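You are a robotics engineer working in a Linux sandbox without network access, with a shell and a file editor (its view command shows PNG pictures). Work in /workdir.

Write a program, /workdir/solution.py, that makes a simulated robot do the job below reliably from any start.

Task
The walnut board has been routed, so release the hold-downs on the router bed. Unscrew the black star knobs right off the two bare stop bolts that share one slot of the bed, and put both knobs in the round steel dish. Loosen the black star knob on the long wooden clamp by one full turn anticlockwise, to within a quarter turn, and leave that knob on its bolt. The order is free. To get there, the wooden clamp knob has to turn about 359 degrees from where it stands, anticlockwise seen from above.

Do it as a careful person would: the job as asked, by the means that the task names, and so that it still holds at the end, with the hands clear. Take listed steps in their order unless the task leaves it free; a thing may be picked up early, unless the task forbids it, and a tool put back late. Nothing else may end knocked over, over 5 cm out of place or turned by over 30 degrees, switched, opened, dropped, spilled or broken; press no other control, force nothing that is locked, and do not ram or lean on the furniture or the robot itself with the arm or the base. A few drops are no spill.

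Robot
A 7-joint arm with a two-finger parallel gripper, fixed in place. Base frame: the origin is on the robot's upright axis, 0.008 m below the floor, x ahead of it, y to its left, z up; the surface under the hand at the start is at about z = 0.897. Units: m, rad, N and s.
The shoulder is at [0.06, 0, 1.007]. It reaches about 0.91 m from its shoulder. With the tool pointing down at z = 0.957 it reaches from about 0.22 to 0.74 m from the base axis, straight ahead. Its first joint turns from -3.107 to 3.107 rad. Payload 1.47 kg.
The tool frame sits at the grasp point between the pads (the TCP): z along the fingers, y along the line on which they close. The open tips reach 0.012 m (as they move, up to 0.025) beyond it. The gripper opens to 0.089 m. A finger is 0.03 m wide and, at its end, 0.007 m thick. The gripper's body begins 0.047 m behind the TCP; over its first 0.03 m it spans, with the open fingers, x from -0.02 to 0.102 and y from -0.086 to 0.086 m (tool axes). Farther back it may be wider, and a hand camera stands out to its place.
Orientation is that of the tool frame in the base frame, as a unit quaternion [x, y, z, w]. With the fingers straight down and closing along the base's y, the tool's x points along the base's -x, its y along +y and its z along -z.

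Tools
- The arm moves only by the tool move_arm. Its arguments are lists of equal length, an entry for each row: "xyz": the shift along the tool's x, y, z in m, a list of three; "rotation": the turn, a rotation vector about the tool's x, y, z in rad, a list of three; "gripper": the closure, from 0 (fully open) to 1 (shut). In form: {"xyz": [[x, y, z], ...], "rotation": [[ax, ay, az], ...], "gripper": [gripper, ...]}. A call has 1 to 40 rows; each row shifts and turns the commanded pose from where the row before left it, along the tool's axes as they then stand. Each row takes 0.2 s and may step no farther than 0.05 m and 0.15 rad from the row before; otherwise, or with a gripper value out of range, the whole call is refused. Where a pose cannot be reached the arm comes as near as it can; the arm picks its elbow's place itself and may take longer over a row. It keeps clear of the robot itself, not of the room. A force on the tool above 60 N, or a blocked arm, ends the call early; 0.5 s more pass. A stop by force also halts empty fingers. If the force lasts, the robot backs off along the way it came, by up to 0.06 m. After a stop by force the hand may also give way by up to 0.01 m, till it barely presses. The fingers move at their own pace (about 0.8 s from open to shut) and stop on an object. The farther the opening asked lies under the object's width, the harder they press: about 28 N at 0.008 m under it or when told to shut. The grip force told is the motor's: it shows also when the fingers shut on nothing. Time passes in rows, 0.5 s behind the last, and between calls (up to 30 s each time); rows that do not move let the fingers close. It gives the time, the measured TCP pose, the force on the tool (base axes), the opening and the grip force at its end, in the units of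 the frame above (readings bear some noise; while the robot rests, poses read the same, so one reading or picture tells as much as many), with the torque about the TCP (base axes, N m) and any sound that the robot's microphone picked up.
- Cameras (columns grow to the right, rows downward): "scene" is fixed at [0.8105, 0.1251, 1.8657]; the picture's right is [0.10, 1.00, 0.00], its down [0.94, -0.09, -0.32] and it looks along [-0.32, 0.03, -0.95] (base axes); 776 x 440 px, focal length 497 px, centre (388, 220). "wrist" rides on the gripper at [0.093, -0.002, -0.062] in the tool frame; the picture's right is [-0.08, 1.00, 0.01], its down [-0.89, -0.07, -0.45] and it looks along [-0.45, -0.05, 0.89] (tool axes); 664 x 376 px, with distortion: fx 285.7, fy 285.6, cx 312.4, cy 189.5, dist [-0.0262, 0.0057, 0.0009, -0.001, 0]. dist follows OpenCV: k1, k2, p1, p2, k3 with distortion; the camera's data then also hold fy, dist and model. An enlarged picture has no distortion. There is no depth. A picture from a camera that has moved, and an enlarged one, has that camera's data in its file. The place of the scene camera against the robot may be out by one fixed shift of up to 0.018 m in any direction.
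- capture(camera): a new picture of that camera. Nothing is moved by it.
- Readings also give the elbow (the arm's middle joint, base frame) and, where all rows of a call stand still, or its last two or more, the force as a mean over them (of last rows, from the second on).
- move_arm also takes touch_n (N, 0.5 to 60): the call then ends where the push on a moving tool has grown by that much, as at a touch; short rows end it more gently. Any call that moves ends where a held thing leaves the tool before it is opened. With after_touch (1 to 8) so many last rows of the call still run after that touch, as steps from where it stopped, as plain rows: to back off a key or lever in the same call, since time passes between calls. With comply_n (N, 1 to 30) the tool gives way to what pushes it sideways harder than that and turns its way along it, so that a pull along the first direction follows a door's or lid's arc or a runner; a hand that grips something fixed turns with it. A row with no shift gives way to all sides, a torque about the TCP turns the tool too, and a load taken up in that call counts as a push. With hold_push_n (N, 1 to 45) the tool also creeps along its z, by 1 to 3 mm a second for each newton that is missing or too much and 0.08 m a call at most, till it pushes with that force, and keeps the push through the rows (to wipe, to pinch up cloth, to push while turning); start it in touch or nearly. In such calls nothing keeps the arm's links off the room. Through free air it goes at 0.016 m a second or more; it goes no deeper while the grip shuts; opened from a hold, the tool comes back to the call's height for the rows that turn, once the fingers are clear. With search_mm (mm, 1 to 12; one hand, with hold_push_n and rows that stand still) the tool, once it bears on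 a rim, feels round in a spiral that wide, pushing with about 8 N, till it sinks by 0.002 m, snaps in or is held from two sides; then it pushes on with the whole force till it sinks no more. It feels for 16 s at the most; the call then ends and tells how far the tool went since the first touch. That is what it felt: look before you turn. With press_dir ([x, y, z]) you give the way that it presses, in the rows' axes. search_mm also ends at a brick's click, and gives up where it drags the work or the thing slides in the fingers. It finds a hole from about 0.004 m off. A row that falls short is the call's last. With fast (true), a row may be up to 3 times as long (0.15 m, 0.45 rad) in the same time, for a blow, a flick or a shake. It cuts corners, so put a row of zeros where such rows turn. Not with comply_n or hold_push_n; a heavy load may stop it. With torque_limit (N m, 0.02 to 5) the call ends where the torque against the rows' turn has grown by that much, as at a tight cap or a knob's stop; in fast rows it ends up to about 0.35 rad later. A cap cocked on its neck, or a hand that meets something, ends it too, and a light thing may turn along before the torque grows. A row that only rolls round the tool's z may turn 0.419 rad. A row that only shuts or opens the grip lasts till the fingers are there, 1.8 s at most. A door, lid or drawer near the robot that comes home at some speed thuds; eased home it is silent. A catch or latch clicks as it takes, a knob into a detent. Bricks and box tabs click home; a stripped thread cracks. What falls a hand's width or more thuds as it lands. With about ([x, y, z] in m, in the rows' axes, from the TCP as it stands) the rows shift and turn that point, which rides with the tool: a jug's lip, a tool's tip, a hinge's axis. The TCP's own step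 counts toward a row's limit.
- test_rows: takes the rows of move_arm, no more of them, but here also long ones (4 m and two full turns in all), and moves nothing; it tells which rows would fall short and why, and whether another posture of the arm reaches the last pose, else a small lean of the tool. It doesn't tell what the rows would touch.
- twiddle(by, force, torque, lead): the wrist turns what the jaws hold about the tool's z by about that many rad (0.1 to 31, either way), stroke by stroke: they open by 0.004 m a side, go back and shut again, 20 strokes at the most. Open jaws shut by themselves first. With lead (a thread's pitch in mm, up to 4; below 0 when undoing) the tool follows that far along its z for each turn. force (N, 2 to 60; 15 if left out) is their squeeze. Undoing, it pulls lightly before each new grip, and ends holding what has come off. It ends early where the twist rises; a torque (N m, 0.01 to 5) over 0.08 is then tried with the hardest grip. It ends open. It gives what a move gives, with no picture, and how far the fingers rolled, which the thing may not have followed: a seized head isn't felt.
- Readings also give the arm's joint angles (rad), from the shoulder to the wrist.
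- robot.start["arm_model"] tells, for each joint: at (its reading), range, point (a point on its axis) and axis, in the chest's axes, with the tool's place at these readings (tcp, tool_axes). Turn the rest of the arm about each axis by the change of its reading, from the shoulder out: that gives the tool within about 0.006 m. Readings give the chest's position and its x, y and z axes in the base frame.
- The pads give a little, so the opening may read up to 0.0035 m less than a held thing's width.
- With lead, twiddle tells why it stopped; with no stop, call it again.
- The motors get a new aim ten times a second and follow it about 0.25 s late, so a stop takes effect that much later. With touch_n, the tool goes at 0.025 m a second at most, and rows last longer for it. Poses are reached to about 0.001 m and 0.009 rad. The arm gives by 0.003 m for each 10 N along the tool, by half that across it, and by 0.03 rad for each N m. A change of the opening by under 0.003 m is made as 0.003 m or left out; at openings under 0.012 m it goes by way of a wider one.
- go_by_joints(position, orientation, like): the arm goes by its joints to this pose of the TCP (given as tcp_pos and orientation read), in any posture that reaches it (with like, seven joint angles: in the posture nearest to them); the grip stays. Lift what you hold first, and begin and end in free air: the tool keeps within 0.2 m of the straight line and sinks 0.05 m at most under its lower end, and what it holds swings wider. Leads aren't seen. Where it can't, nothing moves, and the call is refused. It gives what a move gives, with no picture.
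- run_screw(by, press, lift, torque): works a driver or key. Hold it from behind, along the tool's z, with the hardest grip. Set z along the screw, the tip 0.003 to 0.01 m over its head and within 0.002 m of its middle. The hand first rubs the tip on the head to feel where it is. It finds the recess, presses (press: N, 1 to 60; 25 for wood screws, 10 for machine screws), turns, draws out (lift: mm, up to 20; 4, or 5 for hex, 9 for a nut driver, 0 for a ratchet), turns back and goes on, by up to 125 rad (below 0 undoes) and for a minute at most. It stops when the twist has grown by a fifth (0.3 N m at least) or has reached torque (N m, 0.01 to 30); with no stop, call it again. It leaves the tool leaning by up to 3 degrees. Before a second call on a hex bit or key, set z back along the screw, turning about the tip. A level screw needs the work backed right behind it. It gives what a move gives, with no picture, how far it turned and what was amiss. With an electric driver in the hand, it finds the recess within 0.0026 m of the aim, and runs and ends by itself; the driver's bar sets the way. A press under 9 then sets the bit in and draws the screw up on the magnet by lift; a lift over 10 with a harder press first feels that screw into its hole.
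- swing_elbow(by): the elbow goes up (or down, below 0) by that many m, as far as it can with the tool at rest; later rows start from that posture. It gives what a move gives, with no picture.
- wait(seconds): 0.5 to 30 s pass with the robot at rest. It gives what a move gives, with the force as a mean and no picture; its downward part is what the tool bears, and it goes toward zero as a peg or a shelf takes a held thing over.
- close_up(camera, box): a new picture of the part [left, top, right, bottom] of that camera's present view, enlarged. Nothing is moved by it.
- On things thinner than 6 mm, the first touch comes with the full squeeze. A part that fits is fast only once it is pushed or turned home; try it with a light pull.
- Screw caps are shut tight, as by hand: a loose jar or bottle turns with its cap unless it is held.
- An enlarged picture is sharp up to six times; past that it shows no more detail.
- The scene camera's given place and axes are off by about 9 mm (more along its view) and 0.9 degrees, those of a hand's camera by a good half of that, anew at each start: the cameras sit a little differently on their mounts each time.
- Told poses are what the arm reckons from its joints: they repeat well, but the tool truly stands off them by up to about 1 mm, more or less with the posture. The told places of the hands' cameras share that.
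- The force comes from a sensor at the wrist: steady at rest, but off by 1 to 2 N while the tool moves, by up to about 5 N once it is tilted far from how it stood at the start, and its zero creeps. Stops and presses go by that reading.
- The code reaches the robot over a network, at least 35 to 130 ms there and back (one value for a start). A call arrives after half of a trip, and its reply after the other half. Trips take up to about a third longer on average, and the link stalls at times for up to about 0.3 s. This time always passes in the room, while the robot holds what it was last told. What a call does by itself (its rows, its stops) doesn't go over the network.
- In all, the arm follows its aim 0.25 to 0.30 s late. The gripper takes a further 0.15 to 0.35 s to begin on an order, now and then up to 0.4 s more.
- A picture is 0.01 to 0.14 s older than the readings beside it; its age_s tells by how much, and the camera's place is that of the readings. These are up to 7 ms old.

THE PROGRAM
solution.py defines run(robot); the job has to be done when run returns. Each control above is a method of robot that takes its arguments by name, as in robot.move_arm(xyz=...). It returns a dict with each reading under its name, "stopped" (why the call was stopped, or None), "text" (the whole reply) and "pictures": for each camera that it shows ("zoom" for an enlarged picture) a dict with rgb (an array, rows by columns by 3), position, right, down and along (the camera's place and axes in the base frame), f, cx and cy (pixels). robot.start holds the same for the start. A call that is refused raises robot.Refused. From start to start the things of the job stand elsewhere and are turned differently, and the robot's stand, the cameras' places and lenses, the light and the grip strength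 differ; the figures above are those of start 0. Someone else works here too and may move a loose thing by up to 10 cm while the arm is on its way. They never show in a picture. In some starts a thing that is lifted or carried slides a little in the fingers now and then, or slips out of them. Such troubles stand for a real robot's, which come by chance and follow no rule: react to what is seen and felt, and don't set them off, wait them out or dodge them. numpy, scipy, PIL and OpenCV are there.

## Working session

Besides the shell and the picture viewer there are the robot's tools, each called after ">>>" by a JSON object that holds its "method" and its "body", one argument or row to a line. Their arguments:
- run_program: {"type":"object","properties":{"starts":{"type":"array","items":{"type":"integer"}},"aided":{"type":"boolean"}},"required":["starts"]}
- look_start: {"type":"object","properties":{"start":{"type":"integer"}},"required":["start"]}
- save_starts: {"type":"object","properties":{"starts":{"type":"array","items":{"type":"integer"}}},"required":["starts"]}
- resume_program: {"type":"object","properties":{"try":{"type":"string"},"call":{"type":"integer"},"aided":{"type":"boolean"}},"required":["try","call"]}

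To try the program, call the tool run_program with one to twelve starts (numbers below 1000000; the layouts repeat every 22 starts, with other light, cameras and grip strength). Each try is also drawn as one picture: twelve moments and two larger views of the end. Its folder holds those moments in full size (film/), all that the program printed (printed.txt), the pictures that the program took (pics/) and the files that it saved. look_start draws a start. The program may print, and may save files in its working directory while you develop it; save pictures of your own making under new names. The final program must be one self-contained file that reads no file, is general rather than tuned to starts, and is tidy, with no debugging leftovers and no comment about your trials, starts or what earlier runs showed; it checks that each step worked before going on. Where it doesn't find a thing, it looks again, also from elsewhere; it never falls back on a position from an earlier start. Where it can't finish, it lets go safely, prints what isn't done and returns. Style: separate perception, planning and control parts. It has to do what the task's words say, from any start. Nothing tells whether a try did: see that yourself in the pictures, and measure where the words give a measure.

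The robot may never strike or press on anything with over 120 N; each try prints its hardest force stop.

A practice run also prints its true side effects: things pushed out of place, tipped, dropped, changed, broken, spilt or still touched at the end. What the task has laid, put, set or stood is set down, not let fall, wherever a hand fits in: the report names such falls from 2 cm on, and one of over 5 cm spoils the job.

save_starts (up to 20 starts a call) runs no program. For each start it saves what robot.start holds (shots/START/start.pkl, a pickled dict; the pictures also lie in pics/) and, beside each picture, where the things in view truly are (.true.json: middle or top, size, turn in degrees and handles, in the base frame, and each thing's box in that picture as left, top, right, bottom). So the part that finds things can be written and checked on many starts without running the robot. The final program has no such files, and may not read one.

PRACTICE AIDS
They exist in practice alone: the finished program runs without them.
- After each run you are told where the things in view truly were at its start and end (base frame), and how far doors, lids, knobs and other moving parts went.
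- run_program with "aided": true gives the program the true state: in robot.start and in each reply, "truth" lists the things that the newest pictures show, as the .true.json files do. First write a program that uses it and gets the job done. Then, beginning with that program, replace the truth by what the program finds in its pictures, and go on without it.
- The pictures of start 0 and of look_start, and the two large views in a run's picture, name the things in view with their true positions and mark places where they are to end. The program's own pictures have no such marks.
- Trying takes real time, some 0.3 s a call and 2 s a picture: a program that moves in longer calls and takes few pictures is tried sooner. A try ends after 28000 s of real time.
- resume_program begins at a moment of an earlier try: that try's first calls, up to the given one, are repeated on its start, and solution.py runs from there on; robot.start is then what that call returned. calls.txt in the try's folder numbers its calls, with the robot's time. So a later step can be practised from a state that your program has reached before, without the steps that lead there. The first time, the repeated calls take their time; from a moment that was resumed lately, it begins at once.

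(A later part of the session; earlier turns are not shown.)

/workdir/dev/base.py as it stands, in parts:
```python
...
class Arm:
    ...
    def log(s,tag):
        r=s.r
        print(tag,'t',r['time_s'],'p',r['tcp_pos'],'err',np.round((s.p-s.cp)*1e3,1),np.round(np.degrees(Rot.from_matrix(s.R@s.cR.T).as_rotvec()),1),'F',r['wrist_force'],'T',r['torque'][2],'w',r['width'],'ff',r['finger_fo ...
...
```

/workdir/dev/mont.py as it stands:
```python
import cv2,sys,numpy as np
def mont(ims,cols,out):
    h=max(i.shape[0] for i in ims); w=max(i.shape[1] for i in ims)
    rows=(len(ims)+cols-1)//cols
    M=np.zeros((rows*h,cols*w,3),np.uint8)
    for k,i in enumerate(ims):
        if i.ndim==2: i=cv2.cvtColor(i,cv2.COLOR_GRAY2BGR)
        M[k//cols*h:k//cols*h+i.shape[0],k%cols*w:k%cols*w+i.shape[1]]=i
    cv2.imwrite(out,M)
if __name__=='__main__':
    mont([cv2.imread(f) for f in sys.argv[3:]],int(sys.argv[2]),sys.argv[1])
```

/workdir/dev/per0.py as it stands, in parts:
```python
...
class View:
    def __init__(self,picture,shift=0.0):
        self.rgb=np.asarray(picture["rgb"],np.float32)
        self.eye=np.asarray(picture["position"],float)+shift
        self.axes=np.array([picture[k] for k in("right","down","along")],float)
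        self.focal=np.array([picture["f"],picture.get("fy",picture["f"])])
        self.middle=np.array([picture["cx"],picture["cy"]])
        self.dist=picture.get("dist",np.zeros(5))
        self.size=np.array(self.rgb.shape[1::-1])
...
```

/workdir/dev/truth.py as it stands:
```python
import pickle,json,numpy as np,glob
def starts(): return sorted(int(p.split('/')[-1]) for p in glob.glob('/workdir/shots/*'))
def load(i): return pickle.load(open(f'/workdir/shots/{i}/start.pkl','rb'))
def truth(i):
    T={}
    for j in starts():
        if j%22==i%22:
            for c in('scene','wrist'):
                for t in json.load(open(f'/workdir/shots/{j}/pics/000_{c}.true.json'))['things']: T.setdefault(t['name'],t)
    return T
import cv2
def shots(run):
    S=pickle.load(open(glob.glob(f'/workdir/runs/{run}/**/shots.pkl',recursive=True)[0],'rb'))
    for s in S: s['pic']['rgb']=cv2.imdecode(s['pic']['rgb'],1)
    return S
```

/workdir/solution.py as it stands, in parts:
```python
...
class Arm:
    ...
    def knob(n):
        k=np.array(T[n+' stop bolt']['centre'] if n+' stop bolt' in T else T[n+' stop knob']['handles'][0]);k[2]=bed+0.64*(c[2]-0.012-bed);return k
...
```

View /workdir/dev/m1.png

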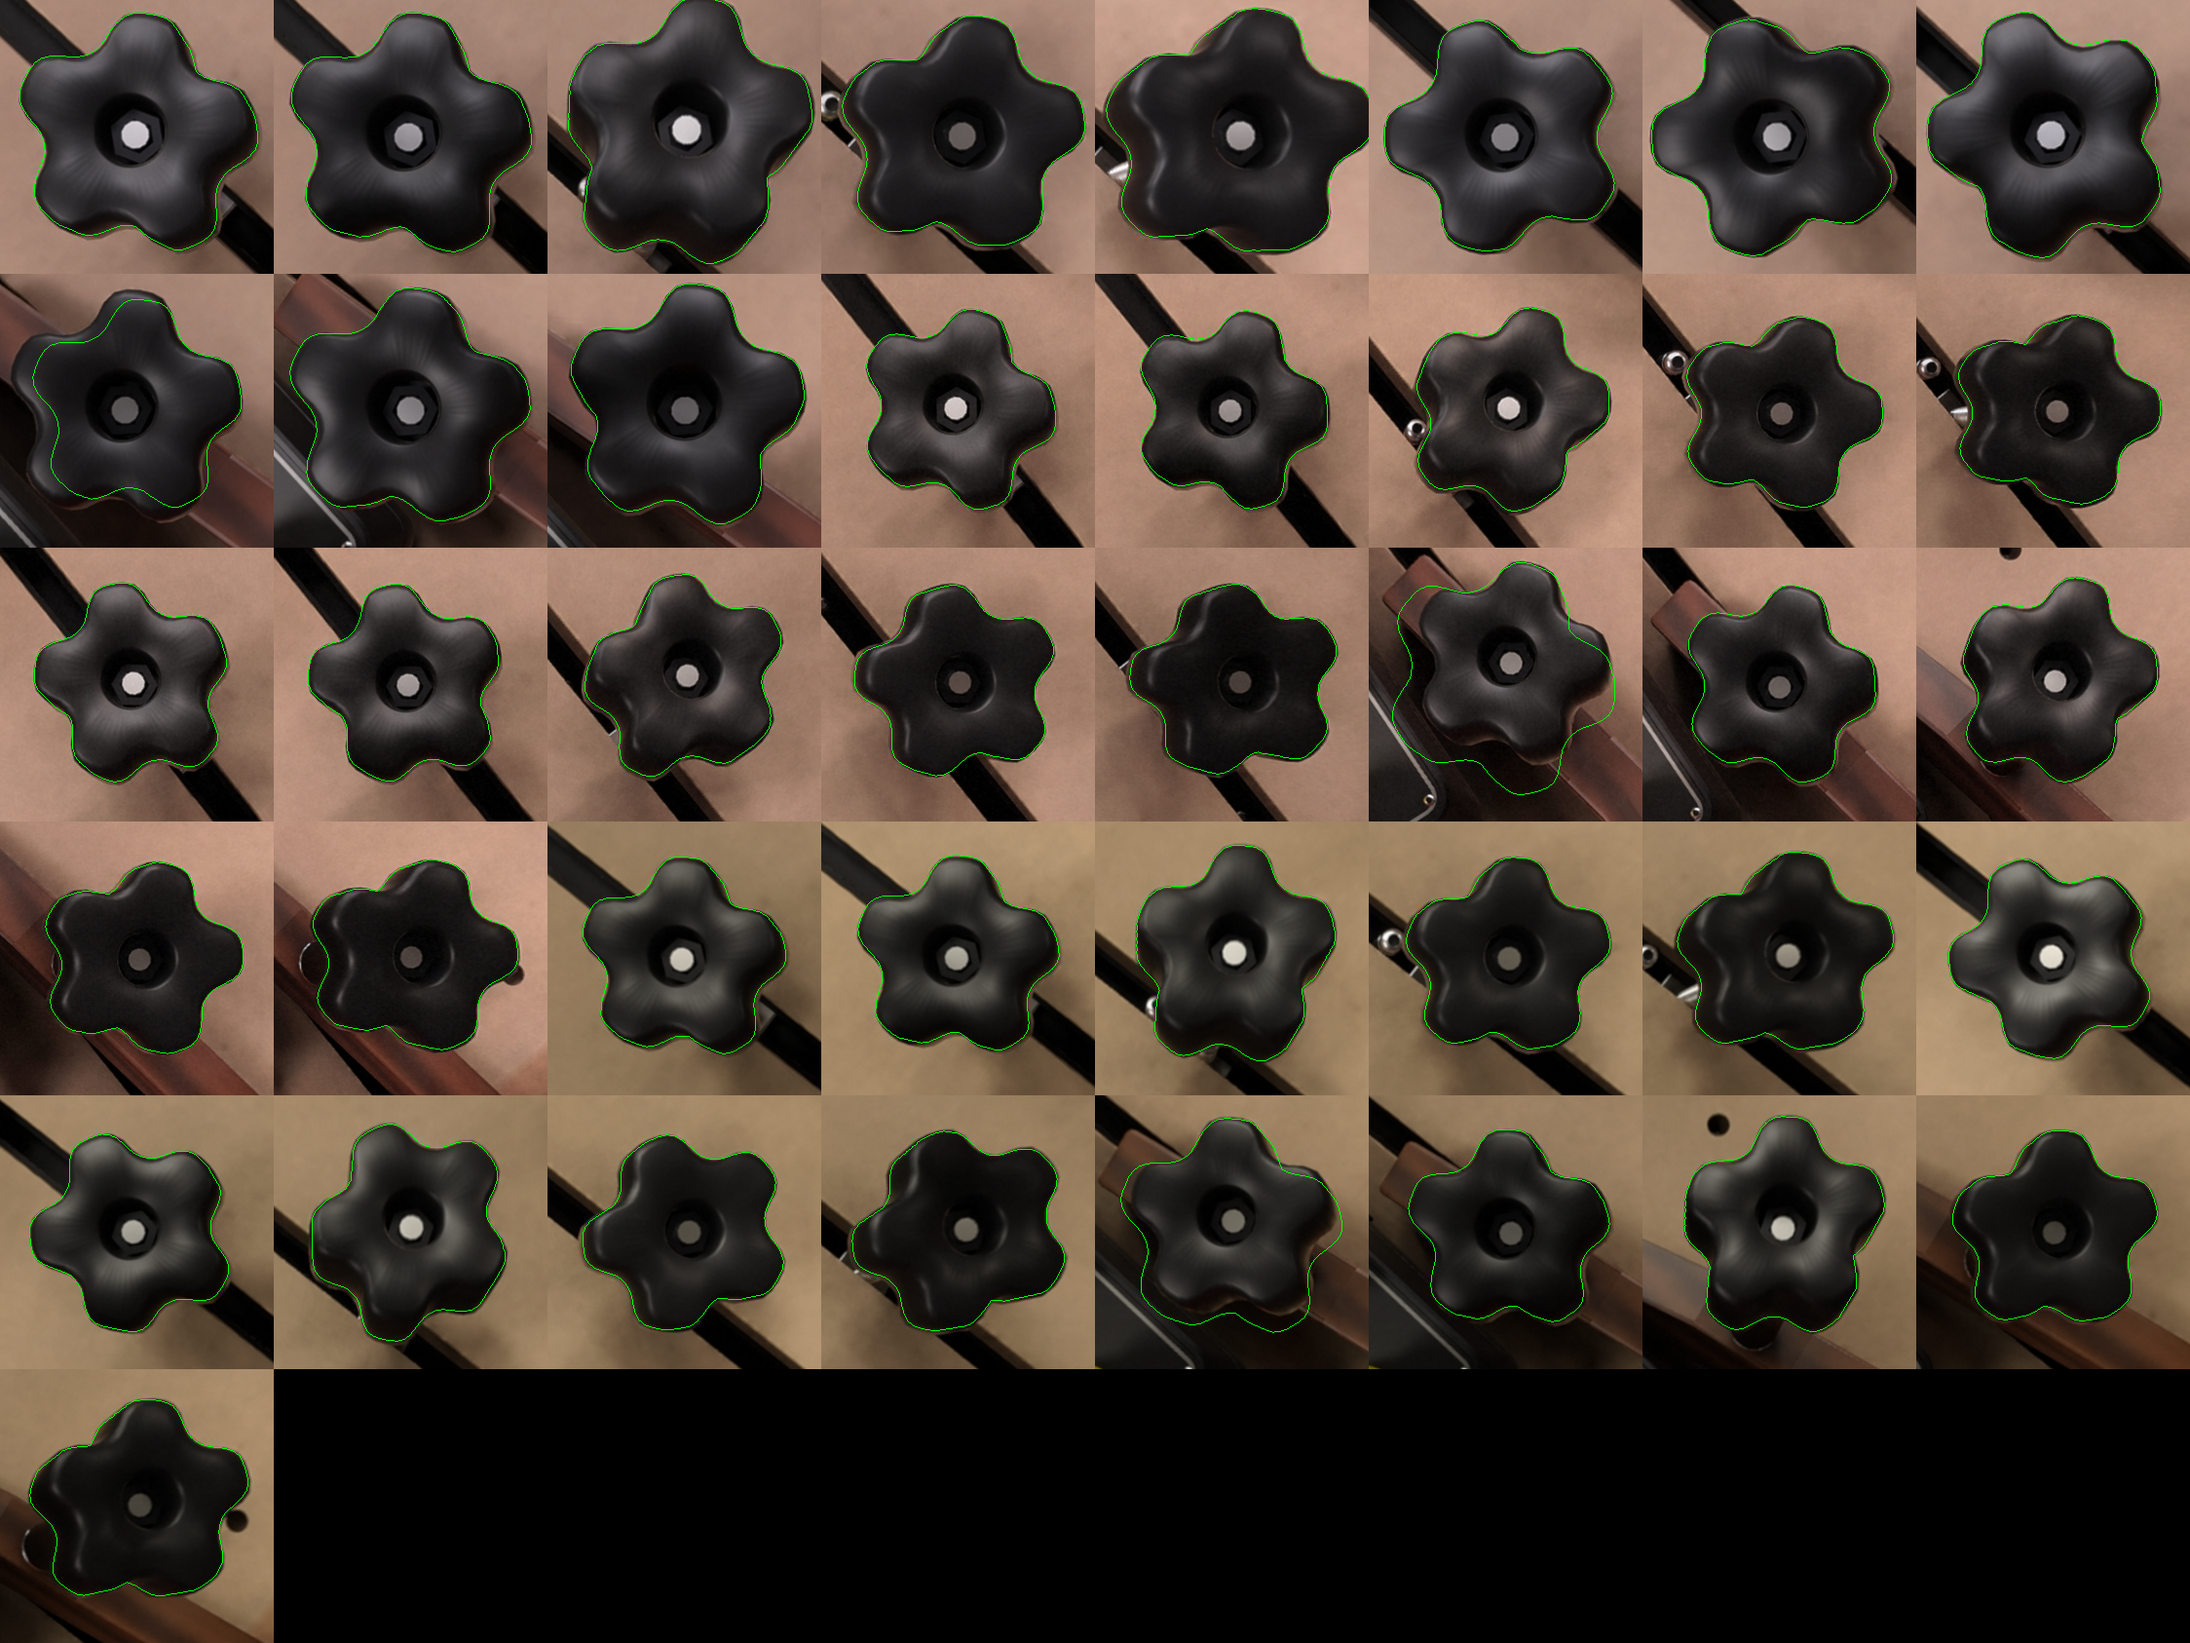

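```bash
cd /workdir; cat > parts/0_head.py <<'E'
"""Release the hold-downs on a router bed.

The star knobs of the two stop bolts are unscrewed and set down in the steel
dish, and the star knob of the wooden clamp is loosened by one turn.

  Perception  matches the outlines of knobs and dish in pictures and places them in space.
  Planning    chooses hand poses that are within reach and clear of other things.
  Control     drives the arm and the cameras, and checks each step of the job.

Units are m, rad and N, in the robot's base frame.
"""
from dataclasses import dataclass, replace
from itertools import combinations

import cv2
import numpy as np
from scipy.spatial.transform import Rotation

DEG = np.pi / 180
TURN = 2 * np.pi
LOBE = TURN / 5
UP = np.array([0.0, 0.0, 1.0])


class Trouble(Exception):
    """A step did not work."""


def level(angle):
    """The level unit vector(s) at this angle from the base's x."""
    return np.stack([np.cos(angle), np.sin(angle), np.zeros_like(angle)], -1)


def bearing(vector):
    return float(np.arctan2(vector[1], vector[0]))


def span(vector):
    """The length of the vector(s) as seen from above."""
    return np.linalg.norm(vector[..., :2], axis=-1)


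def wrap(angle, period=TURN):
    return (angle + period / 2) % period - period / 2


def spin(rotation_vector):
    return Rotation.from_rotvec(rotation_vector).as_matrix()
E
cat > parts/1_perception.py <<'E'


# ======================================================================
# Perception
# ======================================================================

KNOB_RADII = (0.021, 0.033)
DISH_RADII = (0.056, 0.092)
KNOB_TOP = 0.25       # in radii above the middle of a knob's head
KNOB_FOOT = 0.66      # in radii below it
STOP_HEIGHT = 1.25    # of a stop knob's head over the bed, in radii
FAIR_MATCH = 0.36     # the share of an outline that has to lie on edges of the picture
GOOD_MATCH = 0.45


def knob_rings():
    """A five-lobed knob of radius 1 as a stack of rings, one lobe along x."""
    angles = np.arange(0, 360, 4) * DEG
    radii = np.cos(np.outer(angles, [0, 5, 10, 15])) @ [0.884, 0.142, -0.013, -0.013]
    star = level(angles) * radii[:, None]
    head = [(1, 0), (1, 0.08), (1, 0.16), (0.95, 0.22), (0.86, KNOB_TOP),
            (1, -0.08), (1, -0.16), (0.9, -KNOB_TOP)]
    hub = [(0.36, -0.39), (0.34, -0.53), (0.325, -KNOB_FOOT)]
    return np.array([star * size + z * UP for size, z in head]
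                    + [level(angles) * size + z * UP for size, z in hub])


KNOB = knob_rings()
STAR = KNOB[:1]
RIM = level(np.arange(0, 360, 4) * DEG)[None]


@dataclass
class Thing:
    """A knob (by the middle of its head) or the dish (by the middle of its rim)."""
    centre: np.ndarray
    radius: float
    phase: float = 0.0    # the bearing of a lobe; of the highest one on a tipped knob
    tip: float = 0.0      # how far the knob's axis is from upright

    def outline(self, rings):
        """The model's rings at this thing's size and attitude, about its centre."""
        return self.radius * rings @ (spin(self.phase * UP) @ spin([0, -self.tip, 0])).T


@dataclass
class Sighting:
    """A thing in one picture. Its distance is known only as a multiple of its radius."""
    view: "View"
    thing: Thing
    score: float

    @property
    def ray(self):
        return (self.thing.centre - self.view.eye) / self.thing.radius

    def sized(self, radius):
        """The thing, placed where it has to be if this is its radius."""
        return replace(self.thing, centre=self.view.eye + radius * self.ray, radius=radius)


@dataclass
class Layout:
    stops: list           # the two stop knobs, the one nearer to the dish first
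    clamp: Thing
    dish: Thing


class View:
    """A picture with its camera. `mount` corrects the camera's place and axes."""

    def __init__(self, picture, mount=np.zeros(6)):
        axes = np.array([picture[key] for key in ("right", "down", "along")], float)
        self.eye = np.asarray(picture["position"], float) + mount[:3] @ axes
        self.axes = axes @ spin(mount[3:] @ axes).T
        self.rgb = np.asarray(picture["rgb"], np.float32)
        self.size = np.array(self.rgb.shape[1::-1])
        self.focal = np.array([picture["f"], picture.get("fy", picture["f"])])
        self.middle = np.array([picture["cx"], picture["cy"]])
        self.dist = picture.get("dist", np.zeros(5))

    def project(self, points):
        """The points' pixels, and which of them are in the picture."""
        local = (points - self.eye) @ self.axes.T
        depth = np.maximum(local[..., 2], 1e-3)
        x, y = local[..., 0] / depth, local[..., 1] / depth
        k1, k2, p1, p2, k3 = self.dist
        r2 = x * x + y * y
        gain = 1 + r2 * (k1 + r2 * (k2 + r2 * k3))
        bent = np.stack([x * gain + 2 * p1 * x * y + p2 * (r2 + 2 * x * x),
                         y * gain + 2 * p2 * x * y + p1 * (r2 + 2 * y * y)], -1)
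        pixels = bent * self.focal + self.middle
        in_lens = r2 < 1.4 * np.sum((self.size / 2 / self.focal) ** 2)
        return pixels, in_lens & np.all((pixels >= 0) & (pixels <= self.size - 1), -1)

    def colours(self, points):
        """The colours seen at a 2-D array of points, and which of them are in the picture."""
        pixels, seen = self.project(points)
        rgb = cv2.remap(self.rgb, pixels.astype(np.float32), None, cv2.INTER_LINEAR,
                        borderMode=cv2.BORDER_REPLICATE)
        return rgb, seen


def brightness(rgb):
    """Low on black plastic, high on wood."""
    return np.sqrt(rgb[..., 0] / 255)


def warmth(rgb):
    """Low on steel and other colourless things, high on wood, whether lit or shaded."""
    return np.log((rgb[..., 0] + 12) / (rgb[..., 2] + 12))


def level_grid(centre, half, cell):
    steps = np.arange(-int(half / cell), int(half / cell) + 1) * cell
    x, y = np.meshgrid(steps, steps)
    return centre + np.stack([x, y, np.zeros_like(x)], -1)


class EdgeMap:
    """A view's edges, laid out on a level plane, against which outlines are matched."""

    def __init__(self, view, feature, centre, half, cell, blur):
        self.view, self.centre, self.cell = view, centre, cell
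        self.points = level_grid(centre, half, cell)
        rgb, seen = view.colours(self.points)
        sigma = blur / cell
        slope = np.array(np.gradient(cv2.GaussianBlur(feature(rgb), (0, 0), sigma))) * 2.5 * sigma
        seen = cv2.erode(seen.astype(np.uint8), np.ones((2 * int(2 * sigma) + 1,) * 2, np.uint8))
        self.slope = slope * seen / np.hypot(np.hypot(*slope), 0.12)
        # Summed over a silhouette, this gives the slope that points out through its outline.
        self.outflow = (np.gradient(self.slope[0], axis=0)
                        + np.gradient(self.slope[1], axis=1)).astype(np.float32)

    def silhouette(self, rings, thing):
        eye = self.view.eye - thing.centre
        outline = thing.outline(rings)
        flat = (eye[:2] + (outline[..., :2] - eye[:2]) * eye[2] / (eye[2] - outline[..., 2:])) / self.cell
        half = int(np.abs(flat).max()) + 4
        fine = np.zeros((3 * (2 * half + 1),) * 2, np.uint8)
        for ring in flat:
            cv2.fillPoly(fine, [np.round((3 * (ring + half) + 1) * 16).astype(np.int32)], 255, shift=4)
        return cv2.resize(fine, (2 * half + 1,) * 2, interpolation=cv2.INTER_AREA) / np.float32(255)

    def response(self, rings, thing):
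        mask = self.silhouette(rings, thing)
        total = cv2.filter2D(self.outflow, -1, mask, borderType=cv2.BORDER_CONSTANT)
        return total / np.hypot(*np.gradient(mask)).sum()

    def judge(self, rings, thing):
        """A sighting, scored by the share of the outline that runs along edges."""
        mask = self.silhouette(rings, thing)
        normal = -np.array(np.gradient(cv2.GaussianBlur(mask, (0, 0), 0.7)))
        column, row = np.round((thing.centre - self.points[0, 0])[:2] / self.cell).astype(int)
        margin = (len(mask) // 2,) * 2
        slope = np.pad(self.slope, ((0, 0), margin, margin))[:, row:row + len(mask), column:column + len(mask)]
        length, strength = np.hypot(*normal), np.hypot(*slope)
        cosine = np.maximum((slope * normal).sum(0), 0) / (strength * length + 1e-9)
        return Sighting(self.view, thing, float((length * strength * cosine ** 8).sum() / length.sum()))

    def match(self, rings, guesses, within, count=1):
        """Slide each guess up to `within` from the centre; the best sightings come first."""
        best = np.full(self.outflow.shape, -1, np.float32)
        choice = np.zeros(best.shape, int)
        for index, guess in enumerate(guesses):
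            response = self.response(rings, guess)
            choice[response > best] = index
            best = np.maximum(best, response)
        best[span(self.points - self.centre) > within] = -2
        found = []
        for _ in range(count):
            peak = np.unravel_index(best.argmax(), best.shape)
            if best[peak] < -1:
                break
            found.append(self.judge(rings, replace(guesses[choice[peak]], centre=self.points[peak].copy())))
            best[span(self.points - self.points[peak]) < 0.025] = -2
        return sorted(found, key=lambda sighting: -sighting.score)

    def polish(self, rings, thing, within, turns):
        """Improve a guess's size, turn and place in ever smaller steps."""
        for step in (1, 0.5, 0.25, 0.125):
            guesses = [replace(thing, radius=thing.radius * (1 + step * grow), phase=thing.phase + step * turn)
                       for grow in (-0.02, 0, 0.02) for turn in turns]
            sighting = self.match(rings, guesses, within)[0]
            thing = sighting.thing
        return sighting


def spot_knobs(view, centre, within):
    """All upright knobs seen from afar around this point."""
    edges = EdgeMap(view, brightness, centre, within + 0.04, 0.0015, 0.0013)
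    guesses = [Thing(centre, radius, phase)
               for radius in np.geomspace(0.02, 0.038, 10) for phase in np.arange(8) * LOBE / 8]
    return [s for s in edges.match(STAR, guesses, within, 20) if s.score > FAIR_MATCH]


def spot_dishes(view, centre, within, radii=np.geomspace(0.055, 0.1, 24)):
    """All round, colourless things of about the dish's size around this point."""
    edges = EdgeMap(view, warmth, centre, within + 0.1, 0.002, 0.002)
    rough = edges.match(RIM, [Thing(centre, radius) for radius in radii], within, 4)
    fine = [EdgeMap(view, warmth, s.thing.centre, 0.12, 0.0008, 0.0015).polish(RIM, s.thing, 0.005, [0])
            for s in rough]
    return sorted((s for s in fine if s.score > FAIR_MATCH), key=lambda s: -s.score)


def fit_knob(view, guess):
    """The knob near `guess` in a close view, or None."""
    edges = EdgeMap(view, brightness, guess.centre, 0.075, 0.0008, 0.001)
    guesses = [Thing(guess.centre, guess.radius * size, phase)
               for size in np.geomspace(0.85, 1.18, 7) for phase in np.arange(9) * LOBE / 9]
    rough = edges.match(KNOB, guesses, 0.025)[0].thing
    edges = EdgeMap(view, brightness, rough.centre, 0.05, 0.00025, 0.0005)
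    sighting = edges.polish(KNOB, rough, 0.003, [-3 * DEG, 0, 3 * DEG])
    return sighting if sighting.score > GOOD_MATCH else None


def sight_equations(sighting, across, along):
    """Weighted linear equations for a thing's centre and radius and for the camera's mount."""
    view, ray = sighting.view, sighting.ray
    lengthwise = np.outer(ray, ray) / (ray @ ray)
    weight = (np.eye(3) - lengthwise) / across + lengthwise / along
    swing = np.cross(ray * sighting.thing.radius, view.axes).T
    return weight @ np.column_stack([np.eye(3), -ray, -view.axes.T, swing]), weight @ view.eye


def locate(sightings, across, along, mount_error=(1e-6, 1e-6)):
    """The thing that explains these sightings, the mount's correction, and the worst misfit.

    `across` and `along` are a sighting's errors across and along its line of sight;
    `mount_error` is how far the camera's place and axes may be off.
    """
    rows, values = zip(*(sight_equations(s, across, along) for s in sightings))
    belief = np.hstack([np.zeros((6, 4)), np.diag(1 / np.repeat(mount_error, 3))])
    matrix, values = np.vstack([*rows, belief]), np.hstack([*values, np.zeros(6)])
    answer = np.linalg.lstsq(matrix, values, rcond=None)[0]
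    phase = np.angle(sum(np.exp(5j * s.thing.phase) for s in sightings)) / 5
    return Thing(answer[:3], answer[3], phase), answer[4:], np.abs(matrix @ answer - values).max()


def gather(sightings, radii):
    """The things that far views from at least two places agree on, the surest first."""
    def agreed(group):
        thing, _, misfit = locate(group, 0.003, 0.025)
        alike = all(abs(wrap(s.thing.phase - thing.phase, LOBE)) < 10 * DEG for s in group)
        apart = all(span(a.view.eye - b.view.eye) > 0.04 for a, b in combinations(group, 2))
        return thing if alike and apart and misfit < 2.5 and radii[0] < thing.radius < radii[1] else None

    groups = []
    for pair in combinations(sightings, 2):
        if max(s.score for s in pair) > GOOD_MATCH and agreed(pair):
            group = list(pair)
            for other in sightings:
                if agreed(group + [other]):
                    group.append(other)
            groups.append(group)
    things = []
    for group in sorted(groups, key=lambda group: -sum(s.score for s in group)):
        thing = agreed(group)
        if all(span(thing.centre - other.centre) > 1.5 * thing.radius for other in things):
            things.append(thing)
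    return things


def bed_height(stop):
    return stop.centre[2] - STOP_HEIGHT * stop.radius


def share_slot(views, a, b):
    """Whether two knobs stand equally high with a dark slot running from one to the other."""
    if abs(a.centre[2] - b.centre[2]) > 0.018:
        return False
    aside = level(bearing(b.centre - a.centre) + TURN / 4)
    line = a.centre + np.linspace(0.35, 0.65, 15)[:, None] * (b.centre - a.centre)
    points = line + np.linspace(-0.03, 0.03, 41)[:, None, None] * aside
    points[..., 2] = bed_height(a)
    for view in views:
        rgb, seen = view.colours(points)
        lanes = np.percentile(brightness(rgb), 75, axis=1)
        if seen.all() and lanes[12:29].min() < 0.65 * np.median(lanes):
            return True
    return False


def identify(views, knobs, dishes):
    """Give the things their roles, or None. The clamp's knob stands higher than the stops'."""
    for pair in combinations(knobs, 2):
        if dishes and share_slot(views, *pair):
            height = max(knob.centre[2] for knob in pair)
            raised = [knob for knob in knobs if 0.012 < knob.centre[2] - height < 0.08]
            if raised:
                clamp = min(raised, key=lambda knob: span(knob.centre - pair[0].centre))
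                stops = sorted(pair, key=lambda knob: span(knob.centre - dishes[0].centre))
                return Layout(stops, clamp, dishes[0])
    return None


def find_clutter(views, layout):
    """Points of the bed where no view shows bare wood, so that something may stand there."""
    centre = layout.dish.centre.copy()
    centre[2] = bed_height(layout.stops[0])
    points = level_grid(centre, 0.55, 0.005)
    near_stops = span(points - layout.stops[0].centre) < 0.15
    bare, covered = np.zeros((2, *points.shape[:2]), bool)
    for view in views:
        rgb, seen = view.colours(points)
        if (seen & near_stops).sum() > 500:
            wood = warmth(rgb) > np.median(warmth(rgb)[seen & near_stops]) - 0.12
            hidden = cv2.medianBlur((seen & ~wood).astype(np.uint8), 3).astype(bool)
            bare |= seen & ~hidden
            covered |= hidden
    for thing in (layout.dish, *layout.stops):
        bare |= span(points - thing.centre) < thing.radius + 0.015
    solid = cv2.morphologyEx((covered & ~bare).astype(np.uint8), cv2.MORPH_OPEN, np.ones((5, 5), np.uint8))
    return points[solid > 0]
E
cat > dev/t3.py <<'E'
from truth import *
from mont import mont
exec(open('../parts/0_head.py').read()+open('../parts/1_perception.py').read())
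import time
ims=[]
for run in(3,5,13):
    S=shots(f'006_start{run}');T=truth(run);st=load(run);t=time.time()
    V=[View(s['pic']) for s in S if s['tag']=='survey'];K=[];Ds=[]
    for v in V:
        c=v.eye.copy();c[2]=st['tcp_pos'][2]-0.24
        K+=spot_knobs(v,c,0.45);Ds+=spot_dishes(v,c,0.45)
    ks=gather(K,KNOB_RADII);ds=gather(Ds,DISH_RADII);L=identify(V,ks,ds);print(run,len(ks),len(ds),time.time()-t,[round(s.score,2) for s in Ds])
    d=T['knob dish'];dc=np.array(d['centre']);dc[2]=d['foot_top_z'][1]
    for th,tr in((L.stops[0],T['front stop knob']['handles'][0]),(L.stops[1],T['rear stop knob']['handles'][0]),(L.clamp,T['wooden clamp knob']['handles'][0]),(L.dish,dc)):
        print('  ',np.round((th.centre-tr)*1e3,1),round(th.radius*1e3,1))
    print(d['size'])
    C=find_clutter(V+[View(st['pictures']['scene'])],L)
    v=View(st['pictures']['scene']);im=v.rgb[...,::-1].astype('u1').copy()
    for p in v.project(C)[0]: cv2.circle(im,tuple(map(int,p)),1,(0,255,0),-1)
    ims.append(im)
    for s in S:
        if s['tag']=='dish':
            r=spot_dishes(View(s['pic']),dc,0.15,L.dish.radius*np.geomspace(0.9,1.11,9))
            print('    ',[(round(x.score,2),np.round((x.thing.centre-dc)[:2]*1e3,1).tolist(),round(float(x.thing.radius)*1e3,1)) for x in r])
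mont(ims,2,'m1.png')
E
cd dev; python3 t3.py
```

```text
3 3 1 6.384211540222168 [0.43, 0.59, 0.66, 0.53]
   [-4.4 -2.7 12.4] 28.3
   [-5.7 -4.9 11.3] 30.5
   [-0.4 -5.6 16.1] 25.2
   [-8.2 -1.9 12.6] 74.8
[0.15, 0.147, 0.049]
     []
     [(0.4, [6.0, -8.8], 81.7)]
     [(0.59, [3.2, -4.0], 79.3)]
     [(0.48, [6.8, -9.2], 82.6)]
     [(0.55, [4.0, -5.2], 82.4)]
     [(0.64, [3.2, -3.2], 79.3)]
5 3 1 6.341948747634888 [0.62, 0.56, 0.55]
   [ 8.  -0.6 -3.5] 24.8
   [ 9.8 -0.3 -5.7] 26.1
   [ 9.5  6.  -4.3] 23.3
   [ 7.9 -5.2 -7.2] 74.5
[0.146, 0.142, 0.037]
     [(0.47, [-4.8, 14.8], 68.6)]
     [(0.46, [-1.2, 8.8], 69.3)]
     [(0.62, [3.2, 4.8], 70.8)]
     [(0.53, [0.4, 6.8], 69.0)]
     [(0.41, [2.4, 4.8], 69.6)]
     [(0.64, [3.2, 5.2], 70.8)]
13 3 1 6.24940824508667 [0.58, 0.55, 0.38, 0.58]
   [-0.4  0.2  1. ] 24.1
   [-0.9 -0.6  1.2] 25.2
   [ 2.6 -0.9  6.3] 22.6
   [-2.2 -1.  -1.1] 76.1
[0.15, 0.146, 0.042]
     []
     [(0.54, [0.0, -2.0], 76.2)]
     [(0.72, [0.0, -2.0], 75.7)]
     [(0.62, [0.0, -2.0], 75.9)]
     [(0.67, [0.0, -2.0], 76.1)]
     [(0.73, [0.8, -2.0], 76.2)]
```

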